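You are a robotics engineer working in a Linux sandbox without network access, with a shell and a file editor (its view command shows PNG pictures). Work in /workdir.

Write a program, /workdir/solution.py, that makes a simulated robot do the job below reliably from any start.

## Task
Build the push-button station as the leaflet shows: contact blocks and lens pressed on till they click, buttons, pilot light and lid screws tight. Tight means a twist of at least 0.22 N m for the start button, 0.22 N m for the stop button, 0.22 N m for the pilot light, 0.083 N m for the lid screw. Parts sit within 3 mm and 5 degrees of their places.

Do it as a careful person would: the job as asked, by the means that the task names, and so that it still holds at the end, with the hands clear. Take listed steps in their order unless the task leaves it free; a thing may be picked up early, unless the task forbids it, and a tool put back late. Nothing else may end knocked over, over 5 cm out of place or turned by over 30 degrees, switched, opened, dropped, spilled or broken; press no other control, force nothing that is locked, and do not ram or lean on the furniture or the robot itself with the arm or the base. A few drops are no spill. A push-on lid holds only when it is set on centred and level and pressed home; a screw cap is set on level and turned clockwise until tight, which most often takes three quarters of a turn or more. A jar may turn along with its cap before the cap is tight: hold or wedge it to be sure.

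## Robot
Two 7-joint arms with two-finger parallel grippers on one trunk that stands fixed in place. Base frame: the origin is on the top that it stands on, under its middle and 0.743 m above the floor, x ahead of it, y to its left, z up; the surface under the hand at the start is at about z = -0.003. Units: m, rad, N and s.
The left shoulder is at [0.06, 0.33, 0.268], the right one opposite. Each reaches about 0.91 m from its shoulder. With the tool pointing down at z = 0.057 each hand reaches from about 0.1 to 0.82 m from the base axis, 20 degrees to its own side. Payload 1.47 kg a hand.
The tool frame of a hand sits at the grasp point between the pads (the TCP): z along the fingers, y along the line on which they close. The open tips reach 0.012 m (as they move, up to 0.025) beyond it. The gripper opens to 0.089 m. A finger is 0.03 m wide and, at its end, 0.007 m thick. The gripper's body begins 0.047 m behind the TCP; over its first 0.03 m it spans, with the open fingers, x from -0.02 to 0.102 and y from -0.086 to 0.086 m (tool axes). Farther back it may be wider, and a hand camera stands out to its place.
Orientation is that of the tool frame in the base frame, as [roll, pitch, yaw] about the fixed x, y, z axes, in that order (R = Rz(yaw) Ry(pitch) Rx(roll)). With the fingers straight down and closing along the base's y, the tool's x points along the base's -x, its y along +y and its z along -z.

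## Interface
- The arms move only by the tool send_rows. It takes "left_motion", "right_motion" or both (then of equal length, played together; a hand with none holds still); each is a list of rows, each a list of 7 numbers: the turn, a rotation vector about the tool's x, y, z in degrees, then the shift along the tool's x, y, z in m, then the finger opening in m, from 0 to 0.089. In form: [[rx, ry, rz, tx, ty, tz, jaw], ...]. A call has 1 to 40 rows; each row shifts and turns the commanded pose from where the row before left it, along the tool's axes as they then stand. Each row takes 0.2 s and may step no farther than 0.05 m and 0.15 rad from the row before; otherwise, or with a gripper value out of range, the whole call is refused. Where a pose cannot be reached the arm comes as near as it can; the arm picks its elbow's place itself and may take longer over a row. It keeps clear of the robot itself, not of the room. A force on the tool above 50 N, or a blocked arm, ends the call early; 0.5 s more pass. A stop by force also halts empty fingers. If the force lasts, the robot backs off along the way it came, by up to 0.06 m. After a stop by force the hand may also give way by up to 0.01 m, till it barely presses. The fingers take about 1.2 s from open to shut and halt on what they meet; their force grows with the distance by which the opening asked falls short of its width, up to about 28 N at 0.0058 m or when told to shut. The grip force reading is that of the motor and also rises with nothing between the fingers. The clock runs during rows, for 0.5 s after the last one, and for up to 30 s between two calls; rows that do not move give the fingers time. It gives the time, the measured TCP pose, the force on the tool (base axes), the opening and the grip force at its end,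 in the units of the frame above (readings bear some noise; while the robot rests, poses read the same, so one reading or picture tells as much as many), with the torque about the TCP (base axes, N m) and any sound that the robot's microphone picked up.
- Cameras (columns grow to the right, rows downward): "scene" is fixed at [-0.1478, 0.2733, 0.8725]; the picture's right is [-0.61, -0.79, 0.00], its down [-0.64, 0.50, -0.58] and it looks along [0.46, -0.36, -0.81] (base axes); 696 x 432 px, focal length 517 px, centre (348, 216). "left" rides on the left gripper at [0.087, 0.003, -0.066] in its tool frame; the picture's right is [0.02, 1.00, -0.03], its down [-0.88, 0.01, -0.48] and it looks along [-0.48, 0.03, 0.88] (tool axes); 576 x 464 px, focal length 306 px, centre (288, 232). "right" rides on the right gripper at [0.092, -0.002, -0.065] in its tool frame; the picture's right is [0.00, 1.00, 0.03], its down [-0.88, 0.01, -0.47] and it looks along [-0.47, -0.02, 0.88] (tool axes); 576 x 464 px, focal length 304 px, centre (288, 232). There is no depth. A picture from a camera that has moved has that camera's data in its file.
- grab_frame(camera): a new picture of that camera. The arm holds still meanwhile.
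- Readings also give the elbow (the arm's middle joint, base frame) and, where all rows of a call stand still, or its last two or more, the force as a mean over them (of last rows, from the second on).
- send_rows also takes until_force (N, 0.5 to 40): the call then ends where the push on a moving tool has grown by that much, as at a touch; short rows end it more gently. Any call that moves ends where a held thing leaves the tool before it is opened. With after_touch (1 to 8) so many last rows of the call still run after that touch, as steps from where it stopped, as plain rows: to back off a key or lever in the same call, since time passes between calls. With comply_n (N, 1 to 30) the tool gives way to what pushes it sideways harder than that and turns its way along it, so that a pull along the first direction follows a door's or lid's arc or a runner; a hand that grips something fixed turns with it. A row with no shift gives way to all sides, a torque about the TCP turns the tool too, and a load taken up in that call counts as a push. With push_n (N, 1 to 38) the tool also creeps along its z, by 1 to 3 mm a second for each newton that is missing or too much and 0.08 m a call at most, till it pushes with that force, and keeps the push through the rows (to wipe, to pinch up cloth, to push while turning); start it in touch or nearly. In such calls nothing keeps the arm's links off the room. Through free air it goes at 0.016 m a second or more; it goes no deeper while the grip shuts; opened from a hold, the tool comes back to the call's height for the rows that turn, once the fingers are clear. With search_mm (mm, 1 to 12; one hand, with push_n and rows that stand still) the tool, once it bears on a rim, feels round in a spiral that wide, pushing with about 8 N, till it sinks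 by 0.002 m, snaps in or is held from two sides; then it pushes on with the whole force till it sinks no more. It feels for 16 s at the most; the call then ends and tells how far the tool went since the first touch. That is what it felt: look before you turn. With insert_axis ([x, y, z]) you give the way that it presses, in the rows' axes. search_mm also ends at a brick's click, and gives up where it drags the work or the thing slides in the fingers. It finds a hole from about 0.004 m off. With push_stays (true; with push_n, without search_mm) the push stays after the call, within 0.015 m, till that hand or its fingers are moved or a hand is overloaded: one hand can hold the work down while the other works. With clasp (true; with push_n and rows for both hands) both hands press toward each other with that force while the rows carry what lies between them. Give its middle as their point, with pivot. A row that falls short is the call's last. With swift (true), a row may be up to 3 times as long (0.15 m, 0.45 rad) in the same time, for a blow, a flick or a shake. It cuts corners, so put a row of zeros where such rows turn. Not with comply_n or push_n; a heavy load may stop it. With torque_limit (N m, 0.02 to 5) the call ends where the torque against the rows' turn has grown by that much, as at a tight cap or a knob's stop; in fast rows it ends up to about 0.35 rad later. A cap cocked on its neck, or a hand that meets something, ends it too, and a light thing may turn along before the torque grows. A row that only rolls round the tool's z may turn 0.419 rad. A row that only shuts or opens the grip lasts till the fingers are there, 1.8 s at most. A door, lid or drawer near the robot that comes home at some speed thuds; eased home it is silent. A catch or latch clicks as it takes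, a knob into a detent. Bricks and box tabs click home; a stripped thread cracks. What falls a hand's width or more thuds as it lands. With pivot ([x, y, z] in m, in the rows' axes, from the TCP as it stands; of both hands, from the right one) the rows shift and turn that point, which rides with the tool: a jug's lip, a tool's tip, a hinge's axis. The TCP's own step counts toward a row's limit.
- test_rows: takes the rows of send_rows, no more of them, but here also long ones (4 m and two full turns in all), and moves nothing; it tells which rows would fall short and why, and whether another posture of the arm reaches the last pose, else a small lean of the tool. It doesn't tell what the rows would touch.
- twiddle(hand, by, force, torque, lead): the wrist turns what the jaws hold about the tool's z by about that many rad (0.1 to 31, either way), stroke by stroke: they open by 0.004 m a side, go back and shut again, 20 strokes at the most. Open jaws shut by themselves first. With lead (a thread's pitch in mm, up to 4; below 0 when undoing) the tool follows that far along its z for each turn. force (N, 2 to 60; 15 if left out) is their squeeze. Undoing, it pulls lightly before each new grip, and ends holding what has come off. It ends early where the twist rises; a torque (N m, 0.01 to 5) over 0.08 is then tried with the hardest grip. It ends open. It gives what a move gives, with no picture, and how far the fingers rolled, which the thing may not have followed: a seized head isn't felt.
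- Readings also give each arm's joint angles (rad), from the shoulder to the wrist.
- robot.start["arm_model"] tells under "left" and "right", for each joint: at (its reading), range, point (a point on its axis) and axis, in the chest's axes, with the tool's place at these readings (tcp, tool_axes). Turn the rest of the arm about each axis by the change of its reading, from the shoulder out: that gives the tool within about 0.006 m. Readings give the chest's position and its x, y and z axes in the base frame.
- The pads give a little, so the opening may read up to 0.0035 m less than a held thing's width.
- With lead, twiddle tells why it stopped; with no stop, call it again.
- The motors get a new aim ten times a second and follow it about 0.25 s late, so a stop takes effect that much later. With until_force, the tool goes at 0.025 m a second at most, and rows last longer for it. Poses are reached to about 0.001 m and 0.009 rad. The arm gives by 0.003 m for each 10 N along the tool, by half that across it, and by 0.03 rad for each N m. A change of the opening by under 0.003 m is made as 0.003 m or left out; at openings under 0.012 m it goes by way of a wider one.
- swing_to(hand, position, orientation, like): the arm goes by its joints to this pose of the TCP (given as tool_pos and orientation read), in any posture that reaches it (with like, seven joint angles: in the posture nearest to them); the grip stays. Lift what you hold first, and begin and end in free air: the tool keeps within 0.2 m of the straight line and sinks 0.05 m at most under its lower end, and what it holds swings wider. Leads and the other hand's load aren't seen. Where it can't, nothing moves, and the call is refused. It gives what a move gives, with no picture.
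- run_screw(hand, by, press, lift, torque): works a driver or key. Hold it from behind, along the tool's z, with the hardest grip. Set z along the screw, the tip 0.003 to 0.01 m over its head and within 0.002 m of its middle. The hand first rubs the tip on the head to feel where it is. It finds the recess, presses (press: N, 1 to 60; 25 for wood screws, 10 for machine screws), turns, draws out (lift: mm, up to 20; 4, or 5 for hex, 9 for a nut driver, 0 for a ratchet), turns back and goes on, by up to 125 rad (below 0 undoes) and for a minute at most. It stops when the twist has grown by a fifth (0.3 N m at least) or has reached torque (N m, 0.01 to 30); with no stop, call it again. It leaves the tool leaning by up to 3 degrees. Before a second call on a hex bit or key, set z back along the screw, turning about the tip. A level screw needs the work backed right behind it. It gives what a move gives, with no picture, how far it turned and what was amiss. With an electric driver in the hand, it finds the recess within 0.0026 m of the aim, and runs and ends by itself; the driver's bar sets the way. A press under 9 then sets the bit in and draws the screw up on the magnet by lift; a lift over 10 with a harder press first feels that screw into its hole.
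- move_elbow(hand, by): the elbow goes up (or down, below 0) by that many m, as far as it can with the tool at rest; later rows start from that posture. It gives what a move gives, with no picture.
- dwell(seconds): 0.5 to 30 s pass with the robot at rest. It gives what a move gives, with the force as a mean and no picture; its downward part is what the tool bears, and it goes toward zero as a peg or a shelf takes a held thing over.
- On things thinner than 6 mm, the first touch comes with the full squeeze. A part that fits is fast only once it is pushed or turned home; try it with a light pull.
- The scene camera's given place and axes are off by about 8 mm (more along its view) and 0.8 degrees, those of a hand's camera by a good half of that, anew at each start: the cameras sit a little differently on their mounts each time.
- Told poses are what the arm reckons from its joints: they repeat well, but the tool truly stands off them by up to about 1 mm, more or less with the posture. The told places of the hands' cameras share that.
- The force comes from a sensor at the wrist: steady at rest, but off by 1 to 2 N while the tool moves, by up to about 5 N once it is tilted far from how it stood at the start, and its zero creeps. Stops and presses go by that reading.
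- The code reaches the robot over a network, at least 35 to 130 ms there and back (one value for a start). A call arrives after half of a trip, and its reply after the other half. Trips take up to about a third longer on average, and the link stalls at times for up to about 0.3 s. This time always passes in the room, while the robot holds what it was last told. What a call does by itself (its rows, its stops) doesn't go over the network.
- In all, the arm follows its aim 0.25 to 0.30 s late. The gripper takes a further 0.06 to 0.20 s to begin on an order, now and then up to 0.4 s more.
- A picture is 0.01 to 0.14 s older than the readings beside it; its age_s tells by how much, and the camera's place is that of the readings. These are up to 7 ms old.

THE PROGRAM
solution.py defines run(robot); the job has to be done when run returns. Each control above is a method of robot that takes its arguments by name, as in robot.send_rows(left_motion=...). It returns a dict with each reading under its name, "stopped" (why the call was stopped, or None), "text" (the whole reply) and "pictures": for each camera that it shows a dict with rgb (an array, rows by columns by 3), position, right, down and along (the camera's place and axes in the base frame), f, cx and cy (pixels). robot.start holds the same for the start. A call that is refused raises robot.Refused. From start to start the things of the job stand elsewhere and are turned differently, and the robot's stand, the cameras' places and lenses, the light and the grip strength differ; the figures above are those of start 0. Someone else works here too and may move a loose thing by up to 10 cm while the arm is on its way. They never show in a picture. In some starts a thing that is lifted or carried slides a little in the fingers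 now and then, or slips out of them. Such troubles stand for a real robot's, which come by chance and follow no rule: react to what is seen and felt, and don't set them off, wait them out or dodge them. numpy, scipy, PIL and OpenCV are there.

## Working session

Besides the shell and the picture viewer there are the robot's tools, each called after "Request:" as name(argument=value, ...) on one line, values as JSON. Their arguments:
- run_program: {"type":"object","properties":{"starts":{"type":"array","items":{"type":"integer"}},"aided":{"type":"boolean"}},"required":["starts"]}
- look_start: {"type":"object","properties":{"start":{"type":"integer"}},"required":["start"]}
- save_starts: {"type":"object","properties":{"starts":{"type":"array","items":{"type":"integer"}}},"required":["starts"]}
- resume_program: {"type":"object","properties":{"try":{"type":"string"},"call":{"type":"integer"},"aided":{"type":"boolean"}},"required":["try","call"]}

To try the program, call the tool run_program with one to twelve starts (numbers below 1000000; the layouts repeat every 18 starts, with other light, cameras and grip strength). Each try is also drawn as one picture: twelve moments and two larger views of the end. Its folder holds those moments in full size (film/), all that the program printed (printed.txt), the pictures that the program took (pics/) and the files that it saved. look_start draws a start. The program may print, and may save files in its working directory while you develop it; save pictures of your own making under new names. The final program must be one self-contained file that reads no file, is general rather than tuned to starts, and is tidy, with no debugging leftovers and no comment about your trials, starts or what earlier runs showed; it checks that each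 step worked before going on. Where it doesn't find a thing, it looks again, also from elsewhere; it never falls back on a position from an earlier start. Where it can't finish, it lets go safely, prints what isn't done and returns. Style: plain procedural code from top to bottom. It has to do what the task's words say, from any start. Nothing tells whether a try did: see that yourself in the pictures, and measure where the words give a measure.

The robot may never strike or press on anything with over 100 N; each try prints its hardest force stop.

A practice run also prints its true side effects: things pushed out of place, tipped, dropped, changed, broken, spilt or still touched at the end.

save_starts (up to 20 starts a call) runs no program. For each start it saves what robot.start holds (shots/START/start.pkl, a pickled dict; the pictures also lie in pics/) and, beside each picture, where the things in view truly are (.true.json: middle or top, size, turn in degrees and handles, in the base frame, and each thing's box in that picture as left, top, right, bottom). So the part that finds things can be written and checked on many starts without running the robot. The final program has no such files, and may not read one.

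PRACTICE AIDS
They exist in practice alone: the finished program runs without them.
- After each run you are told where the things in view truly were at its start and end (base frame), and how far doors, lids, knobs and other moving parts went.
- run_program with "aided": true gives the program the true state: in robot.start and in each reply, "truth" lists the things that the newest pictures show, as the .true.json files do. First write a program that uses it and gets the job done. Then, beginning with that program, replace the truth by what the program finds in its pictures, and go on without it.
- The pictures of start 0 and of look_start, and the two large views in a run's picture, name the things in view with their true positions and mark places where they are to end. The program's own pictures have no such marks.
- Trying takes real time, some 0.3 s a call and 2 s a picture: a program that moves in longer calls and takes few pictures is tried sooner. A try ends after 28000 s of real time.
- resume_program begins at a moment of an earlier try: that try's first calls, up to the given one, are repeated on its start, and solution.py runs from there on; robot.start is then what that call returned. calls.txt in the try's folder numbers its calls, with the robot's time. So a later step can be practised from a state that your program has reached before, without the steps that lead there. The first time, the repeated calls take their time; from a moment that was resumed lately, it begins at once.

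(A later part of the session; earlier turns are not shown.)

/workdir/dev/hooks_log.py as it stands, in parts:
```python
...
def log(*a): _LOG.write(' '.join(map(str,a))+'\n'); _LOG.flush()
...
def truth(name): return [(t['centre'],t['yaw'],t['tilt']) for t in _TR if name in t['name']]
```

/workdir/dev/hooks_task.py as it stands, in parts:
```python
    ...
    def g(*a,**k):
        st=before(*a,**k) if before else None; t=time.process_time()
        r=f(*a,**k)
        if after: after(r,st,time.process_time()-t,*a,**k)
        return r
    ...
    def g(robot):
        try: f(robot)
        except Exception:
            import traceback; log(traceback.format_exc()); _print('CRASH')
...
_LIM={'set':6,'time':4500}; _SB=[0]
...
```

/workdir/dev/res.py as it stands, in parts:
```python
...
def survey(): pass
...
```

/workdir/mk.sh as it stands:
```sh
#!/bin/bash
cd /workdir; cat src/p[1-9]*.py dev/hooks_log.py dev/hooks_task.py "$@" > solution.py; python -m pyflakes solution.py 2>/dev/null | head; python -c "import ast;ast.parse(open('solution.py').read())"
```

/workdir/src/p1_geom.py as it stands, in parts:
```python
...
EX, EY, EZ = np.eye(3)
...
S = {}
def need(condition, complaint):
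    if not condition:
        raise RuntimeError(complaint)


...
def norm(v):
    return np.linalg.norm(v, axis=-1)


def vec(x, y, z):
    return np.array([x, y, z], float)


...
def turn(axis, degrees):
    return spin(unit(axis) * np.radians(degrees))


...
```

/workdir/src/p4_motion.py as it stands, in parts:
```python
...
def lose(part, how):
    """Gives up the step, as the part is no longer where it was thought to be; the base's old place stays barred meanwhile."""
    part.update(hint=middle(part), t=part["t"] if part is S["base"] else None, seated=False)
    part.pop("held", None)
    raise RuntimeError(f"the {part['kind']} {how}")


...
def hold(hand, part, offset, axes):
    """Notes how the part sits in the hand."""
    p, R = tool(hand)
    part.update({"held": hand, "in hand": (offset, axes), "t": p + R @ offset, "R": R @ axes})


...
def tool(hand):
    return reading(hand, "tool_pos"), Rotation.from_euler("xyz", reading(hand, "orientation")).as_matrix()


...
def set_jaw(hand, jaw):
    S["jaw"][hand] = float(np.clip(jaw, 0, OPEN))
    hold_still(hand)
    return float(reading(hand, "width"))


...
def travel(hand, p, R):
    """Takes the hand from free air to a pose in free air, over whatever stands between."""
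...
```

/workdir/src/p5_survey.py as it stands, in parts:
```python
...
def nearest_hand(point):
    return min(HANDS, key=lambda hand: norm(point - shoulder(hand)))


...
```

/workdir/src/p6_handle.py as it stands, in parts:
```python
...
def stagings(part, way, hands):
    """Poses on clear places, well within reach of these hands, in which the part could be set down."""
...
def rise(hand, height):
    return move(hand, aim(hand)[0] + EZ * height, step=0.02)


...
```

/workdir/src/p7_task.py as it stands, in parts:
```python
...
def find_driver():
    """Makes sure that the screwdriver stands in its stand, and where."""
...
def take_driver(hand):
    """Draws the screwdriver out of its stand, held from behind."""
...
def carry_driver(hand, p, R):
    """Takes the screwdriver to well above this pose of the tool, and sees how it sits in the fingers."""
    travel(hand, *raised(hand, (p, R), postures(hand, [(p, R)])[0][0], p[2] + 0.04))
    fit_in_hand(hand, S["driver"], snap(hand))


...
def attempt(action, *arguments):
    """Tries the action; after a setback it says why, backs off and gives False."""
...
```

Request:
resume_program(try="047_start50", call=396, aided=true)

```text
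start 50: the program ran to its end; ended at 1071 s after 99 calls; force stops 0; side effects: none; picture: runs/048_start50/film.png
truly, at the start (base frame, m): button box base middle [0.281, -0.101, 0.022], turned -81.0 degrees; cable grommet middle [0.14, -0.084, 0.004], turned -35.0 degrees; blanking grommet middle [0.206, 0.114, 0.004], turned 154.0 degrees; button box lid middle [0.364, 0.156, 0.013], turned 89.0 degrees; green legend plate middle [0.497, -0.408, -0.004], turned 85.0 degrees; red legend plate middle [0.36, -0.103, -0.004], turned -14.0 degrees; white legend plate middle [0.085, -0.152, -0.004], turned -94.0 degrees; green contact block middle [0.346, -0.03, 0.0], turned -112.0 degrees; green contact block middle [0.209, 0.234, 0.0], turned 64.0 degrees; red contact block middle [0.439, -0.004, 0.0], turned -140.0 degrees; red contact block middle [0.03, 0.227, 0.0], turned 49.0 degrees; white contact block middle [0.292, 0.115, 0.0], turned -61.0 degrees; blue contact block middle [0.455, -0.292, 0.0], turned -30.0 degrees; start button middle [0.18, -0.401, 0.01], turned -85.0 degrees; stop button middle [0.415, -0.239, 0.012], turned -106.0 degrees; pilot light middle [0.365, -0.412, 0.011], turned 146.0 degrees
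truly, at the end (base frame, m): button box base middle [0.279, -0.021, 0.022], turned -92.0 degrees; cable grommet middle [0.14, -0.084, 0.004], turned -35.0 degrees; blanking grommet middle [0.206, 0.114, 0.004], turned 154.0 degrees; button box lid middle [0.364, 0.156, 0.013], turned 89.0 degrees; green legend plate middle [0.497, -0.408, -0.004], turned 85.0 degrees; red legend plate middle [0.36, -0.103, -0.004], turned -14.0 degrees; white legend plate middle [0.085, -0.152, -0.004], turned -94.0 degrees; green contact block middle [0.285, 0.019, 0.017], turned -92.0 degrees; green contact block middle [0.286, 0.046, 0.017], turned 88.0 degrees; red contact block middle [0.284, -0.007, 0.017], turned 88.0 degrees; red contact block middle [0.283, -0.034, 0.017], turned -92.0 degrees; white contact block middle [0.282, -0.06, 0.017], turned -92.0 degrees; blue contact block middle [0.281, -0.087, 0.017], turned -92.0 degrees; start button middle [0.18, -0.401, 0.01], turned -85.0 degrees; stop button middle [0.415, -0.239, 0.012], turned -106.0 degrees; pilot light middle [0.365, -0.412, 0.011], turned 146.0 degrees
[495] Not done: black grommet, white grommet, lid, green plate, red plate, white plate, start button, pilot button, stop button, screw, screw, lens
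```

```bash
cd /workdir; grep -v "send_rows r\|swing_to r\|snap\|refit" runs/048_start50/log.txt | sed -E 's/ T \[[^]]*\]//; s/ F \[[^]]*\]//; s/, /,/g' | cut -c1-170 | head -24
```

```text
CHECKPOINT 396
== place_station  cpu 1
397 857.2/463 send_rows l 5 {} [417.2,354.8,201.8] w 0.0457 g 0.1 q [2.9,-0.68,-2.83,1.43,2.98,-1.66,-3.06] left hand out of reach,approached as far as the arm can: row 2
   # take base 0.74 left [281.6,-99.5,21.6] grip [0.0,0.0,22.1] w 59.1 lean 0 0 to [280.0,-20.0,-5.2]
398 860.8/467 swing_to l 0 {'position': [0.513,0.612,0.2]} [513.4,612.4,199.7] w 0.0457 g 0.2 q [1.95,-0.74,-2.0,1.48,2.27,-1.12,-2.82]
399 862.6/468 swing_to l 0 {'position': [0.454,0.866,0.493]} [454.7,866.2,492.8] w 0.0457 g 0.1 q [1.11,-0.72,-1.39,1.52,1.74,-0.52,-2.71]
400 864.6/469 swing_to l 0 {'position': [0.246,0.755,0.871]} [246.9,755.0,870.3] w 0.0457 g 0.1 q [0.2,-0.7,-0.7,1.56,1.16,0.08,-2.54]
401 867.4/470 swing_to l 0 {'position': [0.34,0.502,0.873]} [339.7,502.3,873.9] w 0.0457 g 0.0 q [-0.74,-0.68,0.01,1.6,0.6,0.7,-2.38]
402 870.3/471 swing_to l 0 {'position': [0.574,0.196,0.532]} [573.7,197.1,531.8] w 0.0457 g 0.1 q [0.18,-0.3,0.0,1.84,0.3,0.84,-1.36]
403 873.1/472 swing_to l 0 {'position': [0.282,-0.099,0.185]} [281.8,-99.3,185.6] w 0.0457 g 0.2 q [1.1,0.09,-0.0,2.06,0.0,0.99,-0.33]
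404 874.4/473 send_rows l 3 {} [282.6,-99.9,81.0] w 0.0457 g 0.0 q [1.08,0.26,0.01,2.17,-0.0,0.71,-0.33]
405 875.9/474 send_rows l 1 {} [281.9,-98.9,80.1] w 0.0706 g 0.1 q [1.08,0.26,0.01,2.17,-0.0,0.71,-0.33]
407 878.2/476 send_rows l 1 {'until_force': 7} [282.8,-100.2,61.2] w 0.0706 g 0.1 q [1.08,0.3,0.02,2.18,-0.0,0.66,-0.33]
408 880.4/477 send_rows l 4 {'until_force': 7.0} [282.6,-100.7,22.5] w 0.0706 g 0.1 q [1.07,0.4,0.02,2.18,-0.01,0.56,-0.32]
409 882.3/477 send_rows l 6 {'until_force': 4.0} [282.8,-100.5,16.6] w 0.0706 g 0.0 q [1.07,0.41,0.02,2.18,-0.01,0.55,-0.32]
410 884.3/479 send_rows l 1 {} [282.9,-100.6,16.9] w 0.059 g 27.5 q [1.07,0.41,0.02,2.19,-0.01,0.54,-0.32]
411 885.8/481 send_rows l 3 {} [282.5,-100.3,66.1] w 0.059 g 27.4 q [1.06,0.29,0.03,2.18,-0.01,0.66,-0.32]
412 887.1/482 send_rows l 3 {} [280.3,-20.8,58.1] w 0.059 g 28.0 q [0.98,0.13,0.04,2.44,-0.02,0.57,-0.57]
   # inhand base [-0.0,0.1,-0.0] [0.1,0.1,-0.1] 0.13
414 889.8/485 send_rows l 4 {'until_force': 7.0} [280.0,-20.0,20.5] w 0.059 g 27.5 q [1.04,0.23,-0.03,2.45,0.02,0.46,-0.6]
415 892.0/488 send_rows l 8 {'until_force': 4.0} [280.4,-20.6,17.1] w 0.059 g 27.5 q [1.03,0.24,-0.02,2.46,0.02,0.44,-0.61] stopped in row 8 (left hand): TOUCH
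416 893.1/488 send_rows l 1 {} [280.4,-20.9,17.4] w 0.0688 g 0.1 q [1.04,0.24,-0.03,2.46,0.01,0.44,-0.59]
417 895.2/489 send_rows l 3 {} [280.2,-20.4,76.1] w 0.0688 g 0.0 q [1.03,0.08,-0.02,2.44,-0.0,0.62,-0.58]
CHECKPOINT 418
```

Request:
resume_program(try="047_start51", call=1098, aided=true)

```text
start 51: the program ran to its end; ended at 2919 s after 385 calls; force stops 0; side effects: none; picture: runs/049_start51/film.png
truly, at the start (base frame, m): button box base middle [0.173, 0.149, 0.023], turned 87.0 degrees; cable grommet middle [0.328, 0.292, 0.005], turned 45.0 degrees; blanking grommet middle [0.083, 0.19, 0.005], turned 147.0 degrees; button box lid middle [0.382, 0.049, 0.014], turned -54.0 degrees; green legend plate middle [0.461, -0.14, -0.002], turned -53.0 degrees; red legend plate middle [0.221, -0.096, -0.002], turned -3.0 degrees; white legend plate middle [0.275, -0.345, -0.002], turned 73.0 degrees; green contact block middle [0.377, 0.272, 0.002], turned 22.0 degrees; green contact block middle [0.475, 0.2, 0.002], turned -154.0 degrees; red contact block middle [0.353, 0.395, 0.002], turned 132.0 degrees; red contact block middle [0.412, 0.213, 0.002], turned 105.0 degrees; white contact block middle [0.506, 0.364, 0.002], turned -59.0 degrees; blue contact block middle [0.169, 0.004, 0.002], turned -116.0 degrees; start button middle [0.46, -0.279, 0.012], turned -67.0 degrees; stop button middle [0.386, -0.128, 0.013], turned -69.0 degrees; pilot light middle [0.361, -0.244, 0.012], turned -167.0 degrees
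truly, at the end (base frame, m): button box base middle [0.28, 0.077, 0.023], turned 101.0 degrees; cable grommet middle [0.307, -0.018, 0.011], turned -79.0 degrees; blanking grommet middle [0.269, 0.175, 0.022], turned -79.0 degrees; button box lid middle [0.245, 0.071, 0.038], turned 101.0 degrees; green legend plate middle [0.247, 0.018, 0.054], turned 102.0 degrees; red legend plate middle [0.237, 0.069, 0.054], turned 99.0 degrees; white legend plate middle [0.278, -0.341, -0.002], turned 71.0 degrees; green contact block middle [0.283, 0.038, 0.019], turned -79.0 degrees; green contact block middle [0.288, 0.013, 0.019], turned 101.0 degrees; red contact block middle [0.278, 0.064, 0.019], turned -79.0 degrees; red contact block middle [0.273, 0.089, 0.019], turned -79.0 degrees; white contact block middle [0.268, 0.115, 0.018], turned -79.0 degrees; blue contact block middle [0.264, 0.14, 0.019], turned 101.0 degrees; start button middle [0.238, 0.017, 0.056], turned 98.0 degrees; stop button middle [0.356, 0.014, 0.013], turned 96.0 degrees; pilot light middle [0.35, 0.112, 0.011], turned 83.0 degrees
[1113] Setback: the box is not as it was
[1165] Setback: the box was not found
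[1217] Setback: the box was not found
[1269] Setback: the box was not found
[1321] Setback: the box was not found
[1373] Setback: the box was not found
[1425] Setback: the box was not found
[1483] Setback: the box was not found
[1483] Stopped: the screwdriver's work failed again and again
CRASH
```

```bash
cd /workdir; tail -4 runs/049_start51/log.txt | cut -c1-200
cat > dev/d1.py <<'E'

def build():
    survey()
    d=S['driver']
    def slide():
        global grips_from_above
        find_driver(); hand=nearest_hand(d['t']); g=grips_from_above
        grips_from_above=lambda h,w,a:g(h+0.027,w,a)
        try: take_driver(hand)
        finally: grips_from_above=g
        rise(hand,0.0)
        hold(hand,d,d['in hand'][0]-0.027*EZ,d['in hand'][1])
        p,R=tool(hand); carry_driver(hand,vec(0.3,0,0.27),R)
        need(norm(d["in hand"][0]) < 0.141 * S["scale"] + 0.04, "the screwdriver slid in the fingers")
    def drop():
        find_driver(); hand=nearest_hand(d['t']); take_driver(hand)
        spot=stagings(d,turn(EY,90),[hand])[0]['t']
        travel(hand,vec(*spot[:2],0.24),tool(hand)[1]); set_jaw(hand,0.06); rise(hand,0.05); lose(d,'fell')
    attempt(slide); attempt(drop)
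    any(attempt(find_driver) for _ in range(4))
    log('TRUE',truth('screwdriver'))
_LIM.update(set=8,time=2500)
E
./mk.sh dev/d1.py
```

```text
    if _SB[0]>=_LIM['set']: raise _Abort('setbacks')
                            ^^^^^^^^^^^^^^^^^^^^^^^^
<run_path>._Abort: setbacks
```

Request:
run_program(starts=[0,1,2,8,9,15], aided=true)

```text
start 0: the program ran to its end; ended at 293 s after 151 calls; force stops 0; side effects: none; picture: runs/050_start0/film.png
truly, at the start (base frame, m): button box base middle [0.339, -0.104, 0.024], turned -98.0 degrees; cable grommet middle [0.334, 0.081, 0.006], turned -97.0 degrees; blanking grommet middle [0.457, -0.252, 0.006], turned -76.0 degrees; button box lid middle [0.373, 0.236, 0.015], turned -158.0 degrees; green legend plate middle [0.515, -0.371, -0.001], turned 177.0 degrees; red legend plate middle [0.384, -0.471, -0.001], turned -113.0 degrees; white legend plate middle [0.262, -0.249, -0.001], turned -119.0 degrees; green contact block middle [0.375, -0.3, 0.003], turned 163.0 degrees; green contact block middle [0.223, 0.121, 0.003], turned 79.0 degrees; red contact block middle [0.477, 0.1, 0.003], turned 89.0 degrees; red contact block middle [0.445, -0.141, 0.003], turned 160.0 degrees; white contact block middle [0.186, 0.012, 0.003], turned 127.0 degrees; blue contact block middle [0.429, -0.046, 0.003], turned -178.0 degrees; start button middle [0.209, -0.556, 0.013], turned -30.0 degrees; stop button middle [0.431, -0.365, 0.014], turned -80.0 degrees; pilot light middle [0.159, -0.406, 0.013], turned 155.0 degrees
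truly, at the end (base frame, m): button box base middle [0.339, -0.104, 0.024], turned -98.0 degrees; cable grommet middle [0.334, 0.081, 0.006], turned -97.0 degrees; blanking grommet middle [0.457, -0.252, 0.006], turned -76.0 degrees; button box lid middle [0.373, 0.236, 0.015], turned -158.0 degrees; green legend plate middle [0.515, -0.371, -0.001], turned 177.0 degrees; red legend plate middle [0.384, -0.471, -0.001], turned -113.0 degrees; white legend plate middle [0.262, -0.249, -0.001], turned -119.0 degrees; green contact block middle [0.375, -0.3, 0.003], turned 163.0 degrees; green contact block middle [0.223, 0.121, 0.003], turned 79.0 degrees; red contact block middle [0.477, 0.1, 0.003], turned 89.0 degrees; red contact block middle [0.445, -0.141, 0.003], turned 160.0 degrees; white contact block middle [0.186, 0.012, 0.003], turned 127.0 degrees; blue contact block middle [0.429, -0.046, 0.003], turned -178.0 degrees; start button middle [0.209, -0.556, 0.013], turned -30.0 degrees; stop button middle [0.431, -0.365, 0.014], turned -80.0 degrees; pilot light middle [0.159, -0.406, 0.013], turned 155.0 degrees
[74] Setback: the screwdriver slid in the fingers
[98] Setback: the driver fell
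[151] Not done: green block, green block, red block, red block, white block, blue block, black grommet, white grommet, lid, green plate, red plate, white plate, start button, pilot button, stop button, screw, screw, lens

start 1: the program ran to its end; ended at 335 s after 164 calls; force stops 4, the hardest at 90 N; side effects: none; picture: runs/050_start1/film.png
truly, at the start (base frame, m): button box base middle [0.315, 0.086, 0.025], turned -82.0 degrees; cable grommet middle [0.171, -0.004, 0.005], turned -8.0 degrees; blanking grommet middle [0.109, 0.25, 0.005], turned 166.0 degrees; button box lid middle [0.165, 0.499, 0.015], turned 175.0 degrees; green legend plate middle [0.115, 0.042, -0.002], turned 178.0 degrees; red legend plate middle [0.199, 0.2, -0.002], turned -40.0 degrees; white legend plate middle [0.126, -0.091, -0.002], turned -2.0 degrees; green contact block middle [0.106, 0.173, 0.002], turned 90.0 degrees; green contact block middle [0.479, 0.354, 0.002], turned -168.0 degrees; red contact block middle [0.274, 0.344, 0.002], turned 141.0 degrees; red contact block middle [0.449, 0.128, 0.002], turned 69.0 degrees; white contact block middle [0.226, 0.398, 0.002], turned -26.0 degrees; blue contact block middle [0.39, 0.352, 0.002], turned 162.0 degrees; start button middle [0.204, 0.115, 0.012], turned -74.0 degrees; stop button middle [0.42, -0.005, 0.014], turned 174.0 degrees; pilot light middle [0.36, 0.274, 0.013], turned -61.0 degrees
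truly, at the end (base frame, m): button box base middle [0.315, 0.086, 0.025], turned -82.0 degrees; cable grommet middle [0.171, -0.004, 0.005], turned -8.0 degrees; blanking grommet middle [0.109, 0.25, 0.005], turned 166.0 degrees; button box lid middle [0.165, 0.499, 0.015], turned 175.0 degrees; green legend plate middle [0.115, 0.042, -0.002], turned 178.0 degrees; red legend plate middle [0.199, 0.2, -0.002], turned -40.0 degrees; white legend plate middle [0.126, -0.091, -0.002], turned -2.0 degrees; green contact block middle [0.106, 0.173, 0.002], turned 90.0 degrees; green contact block middle [0.479, 0.354, 0.002], turned -168.0 degrees; red contact block middle [0.274, 0.344, 0.002], turned 141.0 degrees; red contact block middle [0.449, 0.128, 0.002], turned 69.0 degrees; white contact block middle [0.226, 0.398, 0.002], turned -26.0 degrees; blue contact block middle [0.39, 0.352, 0.002], turned 162.0 degrees; start button middle [0.204, 0.115, 0.012], turned -74.0 degrees; stop button middle [0.42, -0.005, 0.014], turned 174.0 degrees; pilot light middle [0.36, 0.274, 0.013], turned -61.0 degrees
[102] Setback: the driver is not between the fingers
[152] Setback: the screwdriver was not found
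[164] Not done: green block, green block, red block, red block, white block, blue block, black grommet, white grommet, lid, green plate, red plate, white plate, start button, pilot button, stop button, screw, screw, lens

start 2: the program ran to its end; ended at 496 s after 255 calls; force stops 0; side effects: none; picture: runs/050_start2/film.png
truly, at the start (base frame, m): button box base middle [0.238, -0.035, 0.028], turned 175.0 degrees; cable grommet middle [0.308, 0.045, 0.008], turned 85.0 degrees; blanking grommet middle [0.088, 0.024, 0.008], turned -173.0 degrees; button box lid middle [0.408, 0.105, 0.018], turned -103.0 degrees; green legend plate middle [0.366, -0.303, 0.001], turned -12.0 degrees; white legend plate middle [0.296, -0.389, 0.001], turned 177.0 degrees; green contact block middle [0.26, -0.28, 0.005], turned -167.0 degrees; green contact block middle [0.39, -0.171, 0.005], turned 56.0 degrees; red contact block middle [0.07, -0.218, 0.005], turned -171.0 degrees; red contact block middle [0.335, -0.212, 0.005], turned -59.0 degrees; white contact block middle [0.205, 0.185, 0.005], turned -147.0 degrees; blue contact block middle [0.109, -0.131, 0.005], turned -87.0 degrees; start button middle [0.432, -0.293, 0.016], turned 97.0 degrees; stop button middle [0.215, -0.208, 0.017], turned 170.0 degrees; pilot light middle [0.288, -0.145, 0.016], turned 87.0 degrees; amber lens middle [0.319, 0.274, 0.007], turned 72.0 degrees
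truly, at the end (base frame, m): button box base middle [0.238, -0.035, 0.028], turned 175.0 degrees; cable grommet middle [0.308, 0.045, 0.008], turned 85.0 degrees; blanking grommet middle [0.088, 0.024, 0.008], turned -173.0 degrees; button box lid middle [0.408, 0.105, 0.018], turned -103.0 degrees; green legend plate middle [0.366, -0.303, 0.001], turned -12.0 degrees; red legend plate middle [0.101, -0.448, 0.001], turned -153.0 degrees; white legend plate middle [0.296, -0.389, 0.001], turned 177.0 degrees; green contact block middle [0.26, -0.28, 0.005], turned -167.0 degrees; green contact block middle [0.39, -0.171, 0.005], turned 56.0 degrees; red contact block middle [0.07, -0.218, 0.005], turned -171.0 degrees; red contact block middle [0.335, -0.212, 0.005], turned -59.0 degrees; white contact block middle [0.205, 0.185, 0.005], turned -147.0 degrees; blue contact block middle [0.109, -0.131, 0.005], turned -87.0 degrees; start button middle [0.432, -0.293, 0.016], turned 97.0 degrees; stop button middle [0.215, -0.208, 0.017], turned 170.0 degrees; pilot light middle [0.288, -0.145, 0.016], turned 87.0 degrees
[89] Setback: the screwdriver slid in the fingers
[113] Setback: the driver fell
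[156] Setback: the driver may have tipped as it was set down
[183] Setback: the driver is not between the fingers
[211] Setback: the driver is not between the fingers
[239] Setback: the driver is not between the fingers
[255] Not done: green block, green block, red block, red block, white block, blue block, black grommet, white grommet, lid, green plate, red plate, white plate, start button, pilot button, stop button, screw, screw, lens

start 8: the program ran to its end; ended at 539 s after 292 calls; force stops 0; side effects: none; picture: runs/050_start8/film.png
truly, at the start (base frame, m): button box base middle [0.314, -0.189, 0.026], turned -76.0 degrees; cable grommet middle [0.402, 0.221, 0.006], turned 126.0 degrees; blanking grommet middle [0.47, -0.052, 0.006], turned 109.0 degrees; button box lid middle [0.41, 0.079, 0.016], turned -84.0 degrees; green legend plate middle [0.477, -0.295, -0.001], turned 107.0 degrees; red legend plate middle [0.407, -0.244, -0.001], turned -69.0 degrees; white legend plate middle [0.373, -0.409, -0.001], turned 128.0 degrees; red contact block middle [0.075, -0.165, 0.003], turned 149.0 degrees; red contact block middle [0.469, -0.131, 0.003], turned 23.0 degrees; white contact block middle [0.101, 0.077, 0.003], turned -47.0 degrees; blue contact block middle [0.396, -0.182, 0.003], turned -103.0 degrees; start button middle [0.366, -0.485, 0.014], turned 20.0 degrees; stop button middle [0.539, -0.455, 0.015], turned -44.0 degrees; pilot light middle [0.217, -0.341, 0.014], turned 176.0 degrees; amber lens middle [0.167, -0.247, 0.004], turned 51.0 degrees; lid screw middle [0.143, -0.577, 0.0], turned -82.0 degrees
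truly, at the end (base frame, m): button box base middle [0.314, -0.189, 0.026], turned -76.0 degrees; cable grommet middle [0.402, 0.221, 0.006], turned 126.0 degrees; blanking grommet middle [0.47, -0.052, 0.006], turned 109.0 degrees; button box lid middle [0.41, 0.079, 0.016], turned -84.0 degrees; green legend plate middle [0.477, -0.295, -0.001], turned 107.0 degrees; red legend plate middle [0.407, -0.244, -0.001], turned -69.0 degrees; white legend plate middle [0.373, -0.409, -0.001], turned 128.0 degrees; green contact block middle [0.296, -0.004, 0.003], turned -142.0 degrees; green contact block middle [0.24, -0.027, 0.003], turned -66.0 degrees; red contact block middle [0.075, -0.165, 0.003], turned 149.0 degrees; red contact block middle [0.469, -0.131, 0.003], turned 23.0 degrees; white contact block middle [0.101, 0.077, 0.003], turned -47.0 degrees; blue contact block middle [0.396, -0.182, 0.003], turned -103.0 degrees; start button middle [0.366, -0.485, 0.014], turned 20.0 degrees; stop button middle [0.539, -0.455, 0.015], turned -44.0 degrees; pilot light middle [0.217, -0.341, 0.014], turned 176.0 degrees
[76] Setback: the screwdriver slid in the fingers
[101] Setback: the driver fell
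[128] Setback: the driver is not between the fingers
[184] Setback: the driver is not between the fingers
[239] Setback: the driver is not between the fingers
[268] Setback: the driver is not between the fingers
[290] Not done: green block, green block, red block, red block, white block, blue block, black grommet, white grommet, lid, green plate, red plate, white plate, start button, pilot button, stop button, screw, screw, lens

start 9: the program ran to its end; ended at 460 s after 234 calls; force stops 0; side effects: none; picture: runs/050_start9/film.png
truly, at the start (base frame, m): button box base middle [0.157, -0.123, 0.023], turned -86.0 degrees; cable grommet middle [0.303, -0.077, 0.004], turned -21.0 degrees; blanking grommet middle [0.2, -0.295, 0.004], turned -155.0 degrees; button box lid middle [0.404, 0.086, 0.014], turned 99.0 degrees; green legend plate middle [0.484, -0.414, -0.003], turned 38.0 degrees; red legend plate middle [0.438, -0.237, -0.003], turned 50.0 degrees; white legend plate middle [0.195, -0.378, -0.003], turned 180.0 degrees; green contact block middle [0.389, 0.288, 0.001], turned -135.0 degrees; green contact block middle [0.178, 0.087, 0.001], turned 87.0 degrees; red contact block middle [0.476, -0.098, 0.001], turned -94.0 degrees; red contact block middle [0.066, 0.156, 0.001], turned -51.0 degrees; white contact block middle [0.486, 0.043, 0.001], turned -128.0 degrees; blue contact block middle [0.275, 0.021, 0.001], turned 71.0 degrees; start button middle [0.352, -0.451, 0.011], turned 150.0 degrees; stop button middle [0.386, -0.125, 0.013], turned 138.0 degrees; pilot light middle [0.45, -0.147, 0.012], turned 44.0 degrees
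truly, at the end (base frame, m): button box base middle [0.157, -0.123, 0.023], turned -86.0 degrees; cable grommet middle [0.303, -0.077, 0.004], turned -21.0 degrees; blanking grommet middle [0.2, -0.295, 0.004], turned -155.0 degrees; button box lid middle [0.404, 0.086, 0.014], turned 99.0 degrees; green legend plate middle [0.484, -0.414, -0.003], turned 38.0 degrees; red legend plate middle [0.438, -0.237, -0.003], turned 50.0 degrees; white legend plate middle [0.195, -0.378, -0.003], turned 180.0 degrees; green contact block middle [0.389, 0.288, 0.001], turned -135.0 degrees; green contact block middle [0.178, 0.087, 0.001], turned 87.0 degrees; red contact block middle [0.476, -0.098, 0.001], turned -94.0 degrees; red contact block middle [0.066, 0.156, 0.001], turned -51.0 degrees; white contact block middle [0.486, 0.043, 0.001], turned -128.0 degrees; blue contact block middle [0.275, 0.021, 0.001], turned 71.0 degrees; start button middle [0.352, -0.451, 0.011], turned 150.0 degrees; stop button middle [0.386, -0.125, 0.013], turned 138.0 degrees; pilot light middle [0.45, -0.147, 0.012], turned 44.0 degrees
[84] Setback: the screwdriver slid in the fingers
[110] Setback: the driver fell
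[136] Setback: the driver is not between the fingers
[164] Setback: the driver is not between the fingers
[191] Setback: the driver is not between the fingers
[219] Setback: the driver is not between the fingers
[234] Not done: green block, green block, red block, red block, white block, blue block, black grommet, white grommet, lid, green plate, red plate, white plate, start button, pilot button, stop button, screw, screw, lens

start 15: the program ran to its end; ended at 554 s after 274 calls; force stops 0; side effects: none; picture: runs/050_start15/film.png
truly, at the start (base frame, m): button box base middle [0.173, 0.149, 0.023], turned 87.0 degrees; cable grommet middle [0.328, 0.292, 0.005], turned 45.0 degrees; blanking grommet middle [0.083, 0.19, 0.005], turned 147.0 degrees; button box lid middle [0.382, 0.049, 0.014], turned -54.0 degrees; green legend plate middle [0.461, -0.14, -0.002], turned -53.0 degrees; red legend plate middle [0.221, -0.096, -0.002], turned -3.0 degrees; white legend plate middle [0.275, -0.345, -0.002], turned 73.0 degrees; green contact block middle [0.377, 0.272, 0.002], turned 22.0 degrees; green contact block middle [0.475, 0.2, 0.002], turned -154.0 degrees; red contact block middle [0.353, 0.395, 0.002], turned 132.0 degrees; red contact block middle [0.412, 0.213, 0.002], turned 105.0 degrees; white contact block middle [0.506, 0.364, 0.002], turned -59.0 degrees; blue contact block middle [0.169, 0.004, 0.002], turned -116.0 degrees; start button middle [0.46, -0.279, 0.012], turned -67.0 degrees; stop button middle [0.386, -0.128, 0.013], turned -69.0 degrees; pilot light middle [0.361, -0.244, 0.012], turned -167.0 degrees
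truly, at the end (base frame, m): button box base middle [0.173, 0.149, 0.023], turned 87.0 degrees; cable grommet middle [0.328, 0.292, 0.005], turned 45.0 degrees; blanking grommet middle [0.083, 0.19, 0.005], turned 147.0 degrees; button box lid middle [0.382, 0.049, 0.014], turned -54.0 degrees; green legend plate middle [0.461, -0.14, -0.002], turned -53.0 degrees; red legend plate middle [0.221, -0.096, -0.002], turned -3.0 degrees; white legend plate middle [0.275, -0.345, -0.002], turned 73.0 degrees; green contact block middle [0.377, 0.272, 0.002], turned 22.0 degrees; green contact block middle [0.475, 0.2, 0.002], turned -154.0 degrees; red contact block middle [0.353, 0.395, 0.002], turned 132.0 degrees; red contact block middle [0.412, 0.213, 0.002], turned 105.0 degrees; white contact block middle [0.506, 0.364, 0.002], turned -59.0 degrees; blue contact block middle [0.169, 0.004, 0.002], turned -116.0 degrees; start button middle [0.46, -0.279, 0.012], turned -67.0 degrees; stop button middle [0.386, -0.128, 0.013], turned -69.0 degrees; pilot light middle [0.361, -0.244, 0.012], turned -167.0 degrees
[124] Setback: the screwdriver slid in the fingers
[148] Setback: the driver fell
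[174] Setback: the driver is not between the fingers
[202] Setback: the driver is not between the fingers
[230] Setback: the driver is not between the fingers
[258] Setback: the driver is not between the fingers
[274] Not done: green block, green block, red block, red block, white block, blue block, black grommet, white grommet, lid, green plate, red plate, white plate, start button, pilot button, stop button, screw, screw, lens
```

```bash
cd /workdir; grep -n "limit" runs/050_start1/log.txt | cut -c1-60; n=$(grep -n "== slide" runs/050_start1/log.txt | cut -d: -f1); sed -n "$n,\$p" runs/050_start1/log.txt | sed -E 's/ T \[[^]]*\]//; s/, /,/g; s/ q \[[^]]*\]//; s/send_rows/sr/; s/\{.position[^}]*\}//' | cut -c1-170 | sed -n 8,62p
```

```text
139:109 238.4/273 swing_to r 0 {'position': [0.315, -0.294, 
175:145 301.9/312 swing_to r 0 {'position': [0.322, -0.384, 
176:146 303.2/313 swing_to r 0 {'position': [0.366, -0.509, 
194:161 323.7/328 swing_to r 0 {'position': [0.322, -0.384, 
94 snap right 258
95 212.8/259 sr r 3 {} [329.1,-184.7,314.8] F [0.3,0.0,-0.2] w 0.0883 g 0.0
96 216.3/261 swing_to r 0  [328.3,-347.9,314.8] F [-0.1,0.1,-0.1] w 0.0883 g 0.1
97 217.4/261 sr r 3 {} [327.6,-347.9,229.1] F [-0.1,0.0,-0.1] w 0.0883 g 0.1
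98 snap right 262
99 221.9/264 swing_to r 0  [361.2,-261.8,291.2] F [0.3,-0.3,0.1] w 0.0883 g 0.1
100 223.2/265 sr r 1 {} [361.3,-261.8,291.3] F [0.2,-0.2,-0.1] w 0.0597 g 0.2
101 228.2/267 sr r 22 {'until_force': 5} [355.0,-267.2,203.6] F [0.3,-0.3,0.2] w 0.0597 g 0.1
102 229.7/268 sr r 1 {} [355.0,-267.3,203.6] F [0.3,-0.2,0.4] w 0.0359 g 27.7
!! Setback: the driver is not between the fingers
CHECKPOINT 102
== drop  cpu 72
103 230.7/268 sr r 1 {} [354.9,-267.3,203.6] F [0.0,-0.3,0.0] w 0.0451 g 0.1
104 232.2/269 sr r 5 {} [355.1,-267.2,253.8] F [0.2,-0.4,0.1] w 0.0451 g 0.0
105 233.7/270 sr r 4 {} [375.0,-240.5,188.3] F [-0.2,-0.4,-0.8] w 0.0451 g 0.1
106 snap right 270
107 235.2/271 swing_to r 0  [348.5,-231.9,189.4] F [0.1,-0.3,0.1] w 0.0451 g 0.0
108 snap right 271
109 238.4/273 swing_to r 0  [340.3,-239.1,183.6] F [6.3,7.6,-2.7] w 0.0443 g 0.1 stopped (right hand): the force on the tool passed its limit at 90 N (the readings are fr
110 244.6/278 sr r 20 {} [239.5,-201.3,260.1] F [-0.2,-0.2,0.1] w 0.0451 g 0.1
111 snap right 278
112 246.5/279 swing_to r 0  [320.8,-190.5,229.4] F [0.6,0.3,0.4] w 0.0451 g 0.0
113 snap right 280
114 249.8/281 swing_to r 0  [319.6,-353.7,229.5] F [-0.1,-0.1,0.0] w 0.0451 g 0.1
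115 snap right 282
116 253.1/284 swing_to r 0  [422.9,-87.2,309.8] F [0.5,-0.3,0.2] w 0.0451 g 0.1
117 snap right 284
118 260.2/287 swing_to r 0  [238.6,-121.0,309.5] F [0.4,-0.8,0.1] w 0.0451 g 0.0
119 snap right 288
120 262.5/289 swing_to r 0  [399.4,-434.3,323.0] F [0.2,-0.4,0.2] w 0.0451 g 0.1
121 265.5/290 swing_to r 0  [138.1,-763.3,348.6] F [0.1,-0.2,0.0] w 0.0451 g 0.0
122 267.8/291 swing_to l 0  [432.1,657.4,315.6] F [-0.6,-1.0,0.8] w 0.0888 g 0.1
123 snap left 291
124 270.3/292 swing_to l 0  [192.2,666.0,316.0] F [-0.5,-1.1,1.1] w 0.0888 g 0.0
125 snap left 293
126 272.9/294 swing_to l 0  [404.8,467.5,315.6] F [-0.7,-1.3,0.9] w 0.0888 g 0.2
127 snap left 294
128 276.7/296 swing_to l 0  [184.1,548.7,315.4] F [0.5,-1.1,0.7] w 0.0888 g 0.1
129 snap left 297
130 279.6/298 swing_to l 0  [396.9,310.5,315.6] F [0.2,-1.3,0.8] w 0.0888 g 0.0
131 snap left 298
132 282.6/300 swing_to l 0  [229.0,339.1,316.0] F [0.4,-0.6,0.6] w 0.0888 g 0.1
133 snap left 300
134 284.3/301 swing_to l 0  [461.7,120.0,315.5] F [0.1,-0.1,0.7] w 0.0888 g 0.0
135 snap left 301
136 286.8/303 swing_to l 0  [222.8,128.5,315.7] F [-0.1,-0.2,0.8] w 0.0888 g 0.0
137 snap left 303
138 290.2/305 swing_to l 0  [381.4,430.4,342.4] F [-0.2,-0.8,0.9] w 0.0888 g 0.1
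139 292.8/306 swing_to l 0  [138.1,763.4,348.3] F [0.0,-0.7,0.7] w 0.0888 g 0.1
140 296.1/308 swing_to r 0  [437.1,-318.8,314.7] F [0.5,-0.7,0.2] w 0.0451 g 0.0
141 298.0/309 sr r 3 {} [438.0,-316.1,229.8] F [0.7,-0.7,0.3] w 0.0451 g 0.2
142 snap right 309
143 300.2/310 swing_to r 0  [322.5,-220.0,229.6] F [0.4,0.2,0.1] w 0.0451 g 0.2
144 snap right 311
145 301.9/312 swing_to r 0  [318.0,-252.7,217.9] F [-0.4,2.6,0.5] w 0.0464 g 0.1 stopped (right hand): the force on the tool passed its limit at 63 N (the readings are fr
```

View /workdir/runs/050_start1/film.png

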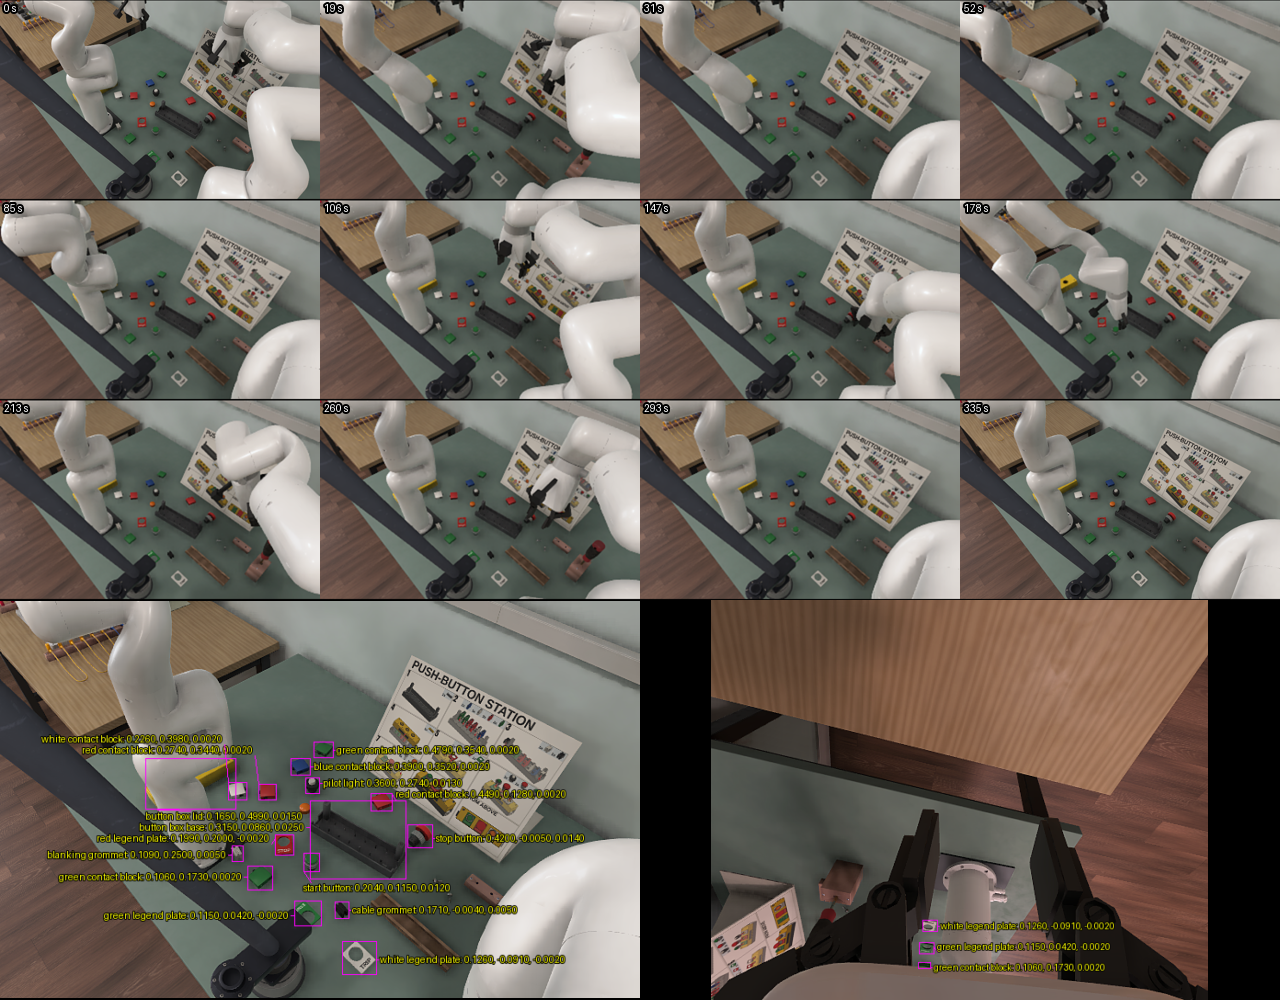

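```bash
cd /workdir; sed -n 50,56p src/p2_parts.py; sed -n 72,85p src/p2_parts.py; grep -n "def map_fixtures" -A28 src/p5_survey.py; grep -n "def look_near" -A16 src/p5_survey.py; for f in runs/0[45]*/log.txt; do grep -A1 "22 {'until_force': 5}\|2[0-3] {'until_force': 5}" $f | grep -o "w 0.0[23][0-9]*" | tr '\n' ' '; done
```

```text
def driver_shape():
    handle = [([(7.2, 99.8), (12.5, 106.5), (12.7, 110.6), (12.3, 126)], "red"),
              ([(12.3, 126), (15.6, 143.4), (16.3, 161.8), (16.3, 187.4)], "black"),
              ([(16.3, 187.4), (16, 196.6), (12.7, 201.7), (7.2, 204), (0.5, 205)], "red")]
    return join([lathe([(0.6, 0), (3, 6), (3, 99.8)])] + [lathe(*piece, square=0.04, oval=0.03) for piece in handle])



def grip_faces(kind, up):
    """Where the pads may bear: the closing axis, the width, and the face's half length, foot and top."""
    flats = {"base": [(EY, 58, 30, 2, 24)], "lid": [(EY, 58.2, 30, 2, 32)],
             "block": [(EX, 11.4, 17.9, 0, 33), (EY, 35.8, 5.7, 0, 33)],
             "grommet": [(EX, 14, 11, 1, 17), (EY, 23.8, 6, 1, 17)], "plate": [(EX, 36, 20, 0, 4), (EY, 48, 17, 0, 4)]}
    rounds = {"stop button": (38, 2, 31.8, 40.8), "button": (30.8, 2, 13.9, 25.2), "lens": (24, 2, 0, 11),
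              "screw": (9.3, 1.5, 14, 16.6), "driver": (30.5, 4, 146, 190)}
    if family(kind) in flats:
        return flats[family(kind)]
    axes = [turn(EZ, k)[:, 0] for k in range(0, 180, 15)] if abs(up[2]) > 0.9 else [unit(np.cross(EZ, up))]
    return [(axis, *(rounds.get(kind) or rounds[family(kind)])) for axis in axes]


246:def map_fixtures():
247-    """Points on all that stands on the table but the parts: stands, the screwdriver, the leaflet and the robot."""
248-    parts, points = footprints(part for part in placed() if part is not S["driver"]), cell_points()
249-    standing, from_wall = (S["height"] > 0.006) & table_top(), S["wall"][1] - points @ S["wall"][0]
250-    cores = opened(standing & (cv2.dilate(parts, disc(4)) == 0), 3)
251-    height = S["height"] * standing * cv2.dilate(cores, disc(4)) * (cv2.dilate(parts, disc(1)) == 0)
252-    S["height"][(height == 0) & (cv2.dilate(parts, disc(8)) > 0)] = 0
253-    handle = cv2.dilate(opened(S["aloft"] & (height > 0.03), 3), disc(2)) > 0
254-    low = (cv2.dilate(np.uint8(handle), disc(22)) == 0) & S["wooden"]
255-    height[low] = np.minimum(height[low], 0.025)
256-    height[handle] = np.maximum(height[handle], 0.23)
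257-    if "stand" in S:
258-        around = norm((points - S["stand"]["t"])[..., :2]) < 0.07
259-        height[around] = np.minimum(height[around], 0.075)
260-    leaflet = opened((height > 0) & (from_wall > 0) & (from_wall < 0.3), 35)
261-    if leaflet.any():
262-        foot = np.percentile(from_wall[leaflet > 0], 99.5) + 0.006
263-        face = (cv2.dilate(leaflet, disc(18)) > 0) & (from_wall < foot)
264-        height[face] = np.minimum(S["height"] * (height > 0), 2.4 * (foot - from_wall))[face]
265-    for hand in HANDS:
266-        out = (points - shoulder(hand))[..., :2]
267-        height[np.abs(out).max(-1) < 0.08] = 0.003 * (height > 0)[np.abs(out).max(-1) < 0.08]
268-        height[norm(out) < 0.066] = 0.02
269-        height[norm(out) < 0.056] = LAYERS[-1]
270-    height[norm(points) < 0.056] = LAYERS[-1]
271-    clouds = []
272-    for low, high in zip(LAYERS, LAYERS[1:]):
273-        above = np.uint8(height > low + MM)
274-        outer = (above > cv2.erode(above, disc(2))) | (above > 0) & (height < high + MM)
464:def look_near(part, hint):
465-    """Looks for a part on the table round the place where it was last seen."""
466-    place = vec(*hint[:2], S["table"])
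467-    near = norm(cell_points(S["table"]) - place) < 0.25
468-    pick_out(part, close_ups(nearest_hand(place), place, 0.3, (14, 28, 0, -14)), open_ground() & near)
469-
470-
471-def look_on_station(part):
472-    """Looks for a part that has come to lie in the base or on the lid."""
473-    base, kind, fits = S["base"], part["kind"], []
474-    views, over = close_ups(nearest_hand(base["t"]), middle(base), 0.2), cv2.dilate(footprints([base]), disc(8)) > 0
475-    others = [base] + [other for other in placed() if other.get("seated")]
476-    for level in np.array((4, 11, 24, 37) if base["kind"] == "base" else (59, 62)) * MM * S["scale"]:
477-        lowered = [{**view, "c": view["c"] - level * EZ} for view in views]
478-        for way in resting_ways(kind)[:1 if family(kind) == "plate" else 3]:
479-            for place in likely_places(kind, way, lowered, over)[:3]:
480-                fit = search(kind, way, place, lowered, others=[{**other, "t": other["t"] - level * EZ} for other in others])
w 0.0312 w 0.0304 w 0.0304 w 0.0304 w 0.0319 w 0.0288 w 0.0312 w 0.0304 w 0.0304 w 0.0319 w 0.0283 w 0.0283 w 0.0283 w 0.0283 w 0.03 w 0.0308 w 0.0288 w 0.0317 w 0.0309 w 0.0319 w 0.0312 w 0.03 w 0.0275 w 0.0286 w 0.0312 w 0.0312 w 0.0307 w 0.0304 w 0.0297 w 0.0276 w 0.0284 w 0.0291 w 0.0288 w 0.0359 w 0.0297 w 0.0292 w 0.0314 w 0.0307 w 0.0323 w 0.0319 w 0.0305 w 0.0305 
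```

```bash
cd /workdir; n=$(grep -n "driver fell" runs/050_start9/log.txt | cut -d: -f1); sed -n "$n,\$p" runs/050_start9/log.txt | sed -E 's/ T \[[^]]*\]//; s/, /,/g; s/ q \[[^]]*\]//; s/send_rows/sr/; s/\{.position[^}]*\}//' | grep -v "swing_to\|snap" | cut -c1-170 | sed -n 5,22p; for k in 0 2 8 9 15; do echo $k; grep "take driver\|inhand driver\|^TRUE" runs/050_start$k/log.txt | sed 's/, /,/g' | cut -c1-130 | head -7; done
```

```text
112 247.7/279 sr r 5 {} [155.5,-620.8,198.0] F [-0.8,0.1,0.5] w 0.0605 g 0.1
   # inspect driver [204.8,-605.1,11.3] 0.37 [204.1,-604.2,11.0] [-1.0,-0.0,-0.0] cpu 1.8
   # plancpu 0.4
   # take driver 0.96 right [204.1,-604.2,11.0] grip [-12.6,-0.0,175.5] w 31.1 lean 18 73 to 140
131 279.4/300 sr r 1 {} [254.4,-553.8,89.4] F [-0.1,0.2,0.5] w 0.0431 g 0.0
   # refit driver [1.3,-1.4,0.6] 0.5 0.44
133 281.5/302 sr r 1 {'until_force': 7} [254.2,-553.6,68.5] F [-0.5,-0.2,0.5] w 0.0431 g 0.0
134 283.8/303 sr r 5 {'until_force': 7.0} [254.5,-554.1,28.4] F [-0.2,0.2,0.6] w 0.0431 g 0.1
135 285.5/304 sr r 5 {'until_force': 4.0} [254.0,-554.6,25.2] F [0.0,0.1,0.4] w 0.0431 g 0.0
136 286.9/305 sr r 1 {} [254.0,-554.5,25.2] F [-0.2,-0.2,1.0] w 0.0339 g 27.9
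!! Setback: the driver is not between the fingers
CHECKPOINT 136
== find_driver  cpu 68
137 288.2/306 sr r 1 {} [253.9,-554.5,25.1] F [-0.2,0.0,0.3] w 0.0437 g 0.0
138 290.1/306 sr r 6 {} [253.5,-554.4,74.8] F [0.0,0.4,0.6] w 0.0437 g 0.2
139 291.0/307 sr r 1 {} [253.3,-554.1,85.0] F [-0.1,0.1,0.1] w 0.0437 g 0.0
   # inspect driver [205.0,-605.1,11.0] 0.37 [204.1,-604.2,11.0] [-1.0,-0.0,-0.0] cpu 1.7
   # plancpu 0.4
0
   # inhand driver [-0.4,-0.9,28.6] [0.6,0.5,0.4] 0.68
   # inhand driver [-0.2,0.2,0.2] [-0.0,-0.0,-0.0] 0.74
   # inhand driver [-0.1,0.1,0.2] [0.1,0.1,0.0] 0.59
   # take driver 0.81 right [262.9,-606.2,9.0] grip [-12.3,0.5,166.0] w 29.8 lean 7 80 to 100
   # inhand driver [-0.0,-0.2,-0.1] [0.3,0.1,0.2] 0.64
   # inhand driver [0.2,-0.0,-0.1] [-0.1,0.0,-0.1] 0.62
TRUE []
2
   # inhand driver [-0.4,0.4,29.1] [0.0,-0.1,0.0] 0.6
   # inhand driver [0.2,-0.4,-0.3] [0.1,0.2,0.0] 0.76
   # inhand driver [-0.2,0.1,1.0] [0.0,0.1,0.0] 0.56
   # take driver 1.86 right [334.1,-431.0,23.4] grip [-18.4,2.6,100.2] w 25.0 lean 12 12 to [314.2,-690.1,8.5]
   # inhand driver [2.2,0.2,-2.2] [-0.0,0.5,-0.1] 0.52
   # take driver 3.38 right [236.8,-614.8,14.7] grip [-11.8,0.0,176.4] w 31.7 lean 10 79 to 140
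   # take driver 4.88 right [237.2,-614.2,14.5] grip [-11.8,0.0,176.4] w 31.7 lean 10 81 to 60
8
   # inhand driver [-0.3,-0.7,27.8] [0.6,-0.2,0.4] 0.68
   # inhand driver [-0.2,0.1,-0.4] [-0.4,-0.3,-0.3] 0.73
   # inhand driver [0.4,-0.1,-0.6] [-0.0,0.2,-0.0] 0.46
   # take driver 2.25 right [119.3,-643.8,13.6] grip [-12.4,-0.0,189.9] w 33.0 lean 34 54 to 120
   # take driver 3.6 right [119.4,-643.7,13.6] grip [-12.2,-0.0,187.5] w 33.0 lean 26 61 to 80
   # take driver 4.73 right [119.4,-644.0,13.5] grip [-11.4,-0.0,183.5] w 33.0 lean 10 77 to 80
   # take driver 6.74 right [119.6,-644.3,13.8] grip [-12.4,0.0,189.9] w 33.0 lean 34 54 to 120
9
   # inhand driver [-1.8,-0.1,29.3] [0.2,0.2,0.1] 0.66
   # inhand driver [0.4,0.2,-0.6] [-0.1,0.5,-0.0] 0.73
   # inhand driver [0.0,-0.1,0.3] [0.1,0.1,0.1] 0.52
   # take driver 0.96 right [204.1,-604.2,11.0] grip [-12.6,-0.0,175.5] w 31.1 lean 18 73 to 140
   # take driver 2.21 right [204.1,-604.2,11.0] grip [-12.6,-0.0,175.5] w 31.1 lean 18 72 to 80
   # take driver 4.46 right [204.0,-604.2,11.1] grip [-12.6,-0.0,175.5] w 31.1 lean 18 73 to 140
   # take driver 5.7 right [204.0,-604.3,11.1] grip [-12.6,-0.0,175.5] w 31.1 lean 18 72 to 80
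15
   # inhand driver [-0.5,-0.5,28.3] [-0.2,0.3,-0.1] 0.65
   # inhand driver [-0.2,0.0,0.2] [0.1,-0.1,0.0] 0.65
   # inhand driver [-0.0,0.1,0.5] [-0.1,0.3,-0.1] 0.53
   # take driver 0.85 right [464.9,-338.2,11.9] grip [-13.0,0.0,171.7] w 30.4 lean 18 70 to 100
   # take driver 2.14 right [464.5,-338.1,12.0] grip [-12.2,0.0,169.6] w 30.4 lean 10 82 to 180
   # take driver 4.35 right [465.0,-337.8,12.0] grip [-13.0,0.0,171.7] w 30.4 lean 18 70 to 100
   # take driver 5.63 right [465.0,-337.9,12.0] grip [-12.2,0.0,169.6] w 30.4 lean 10 82 to 180
```

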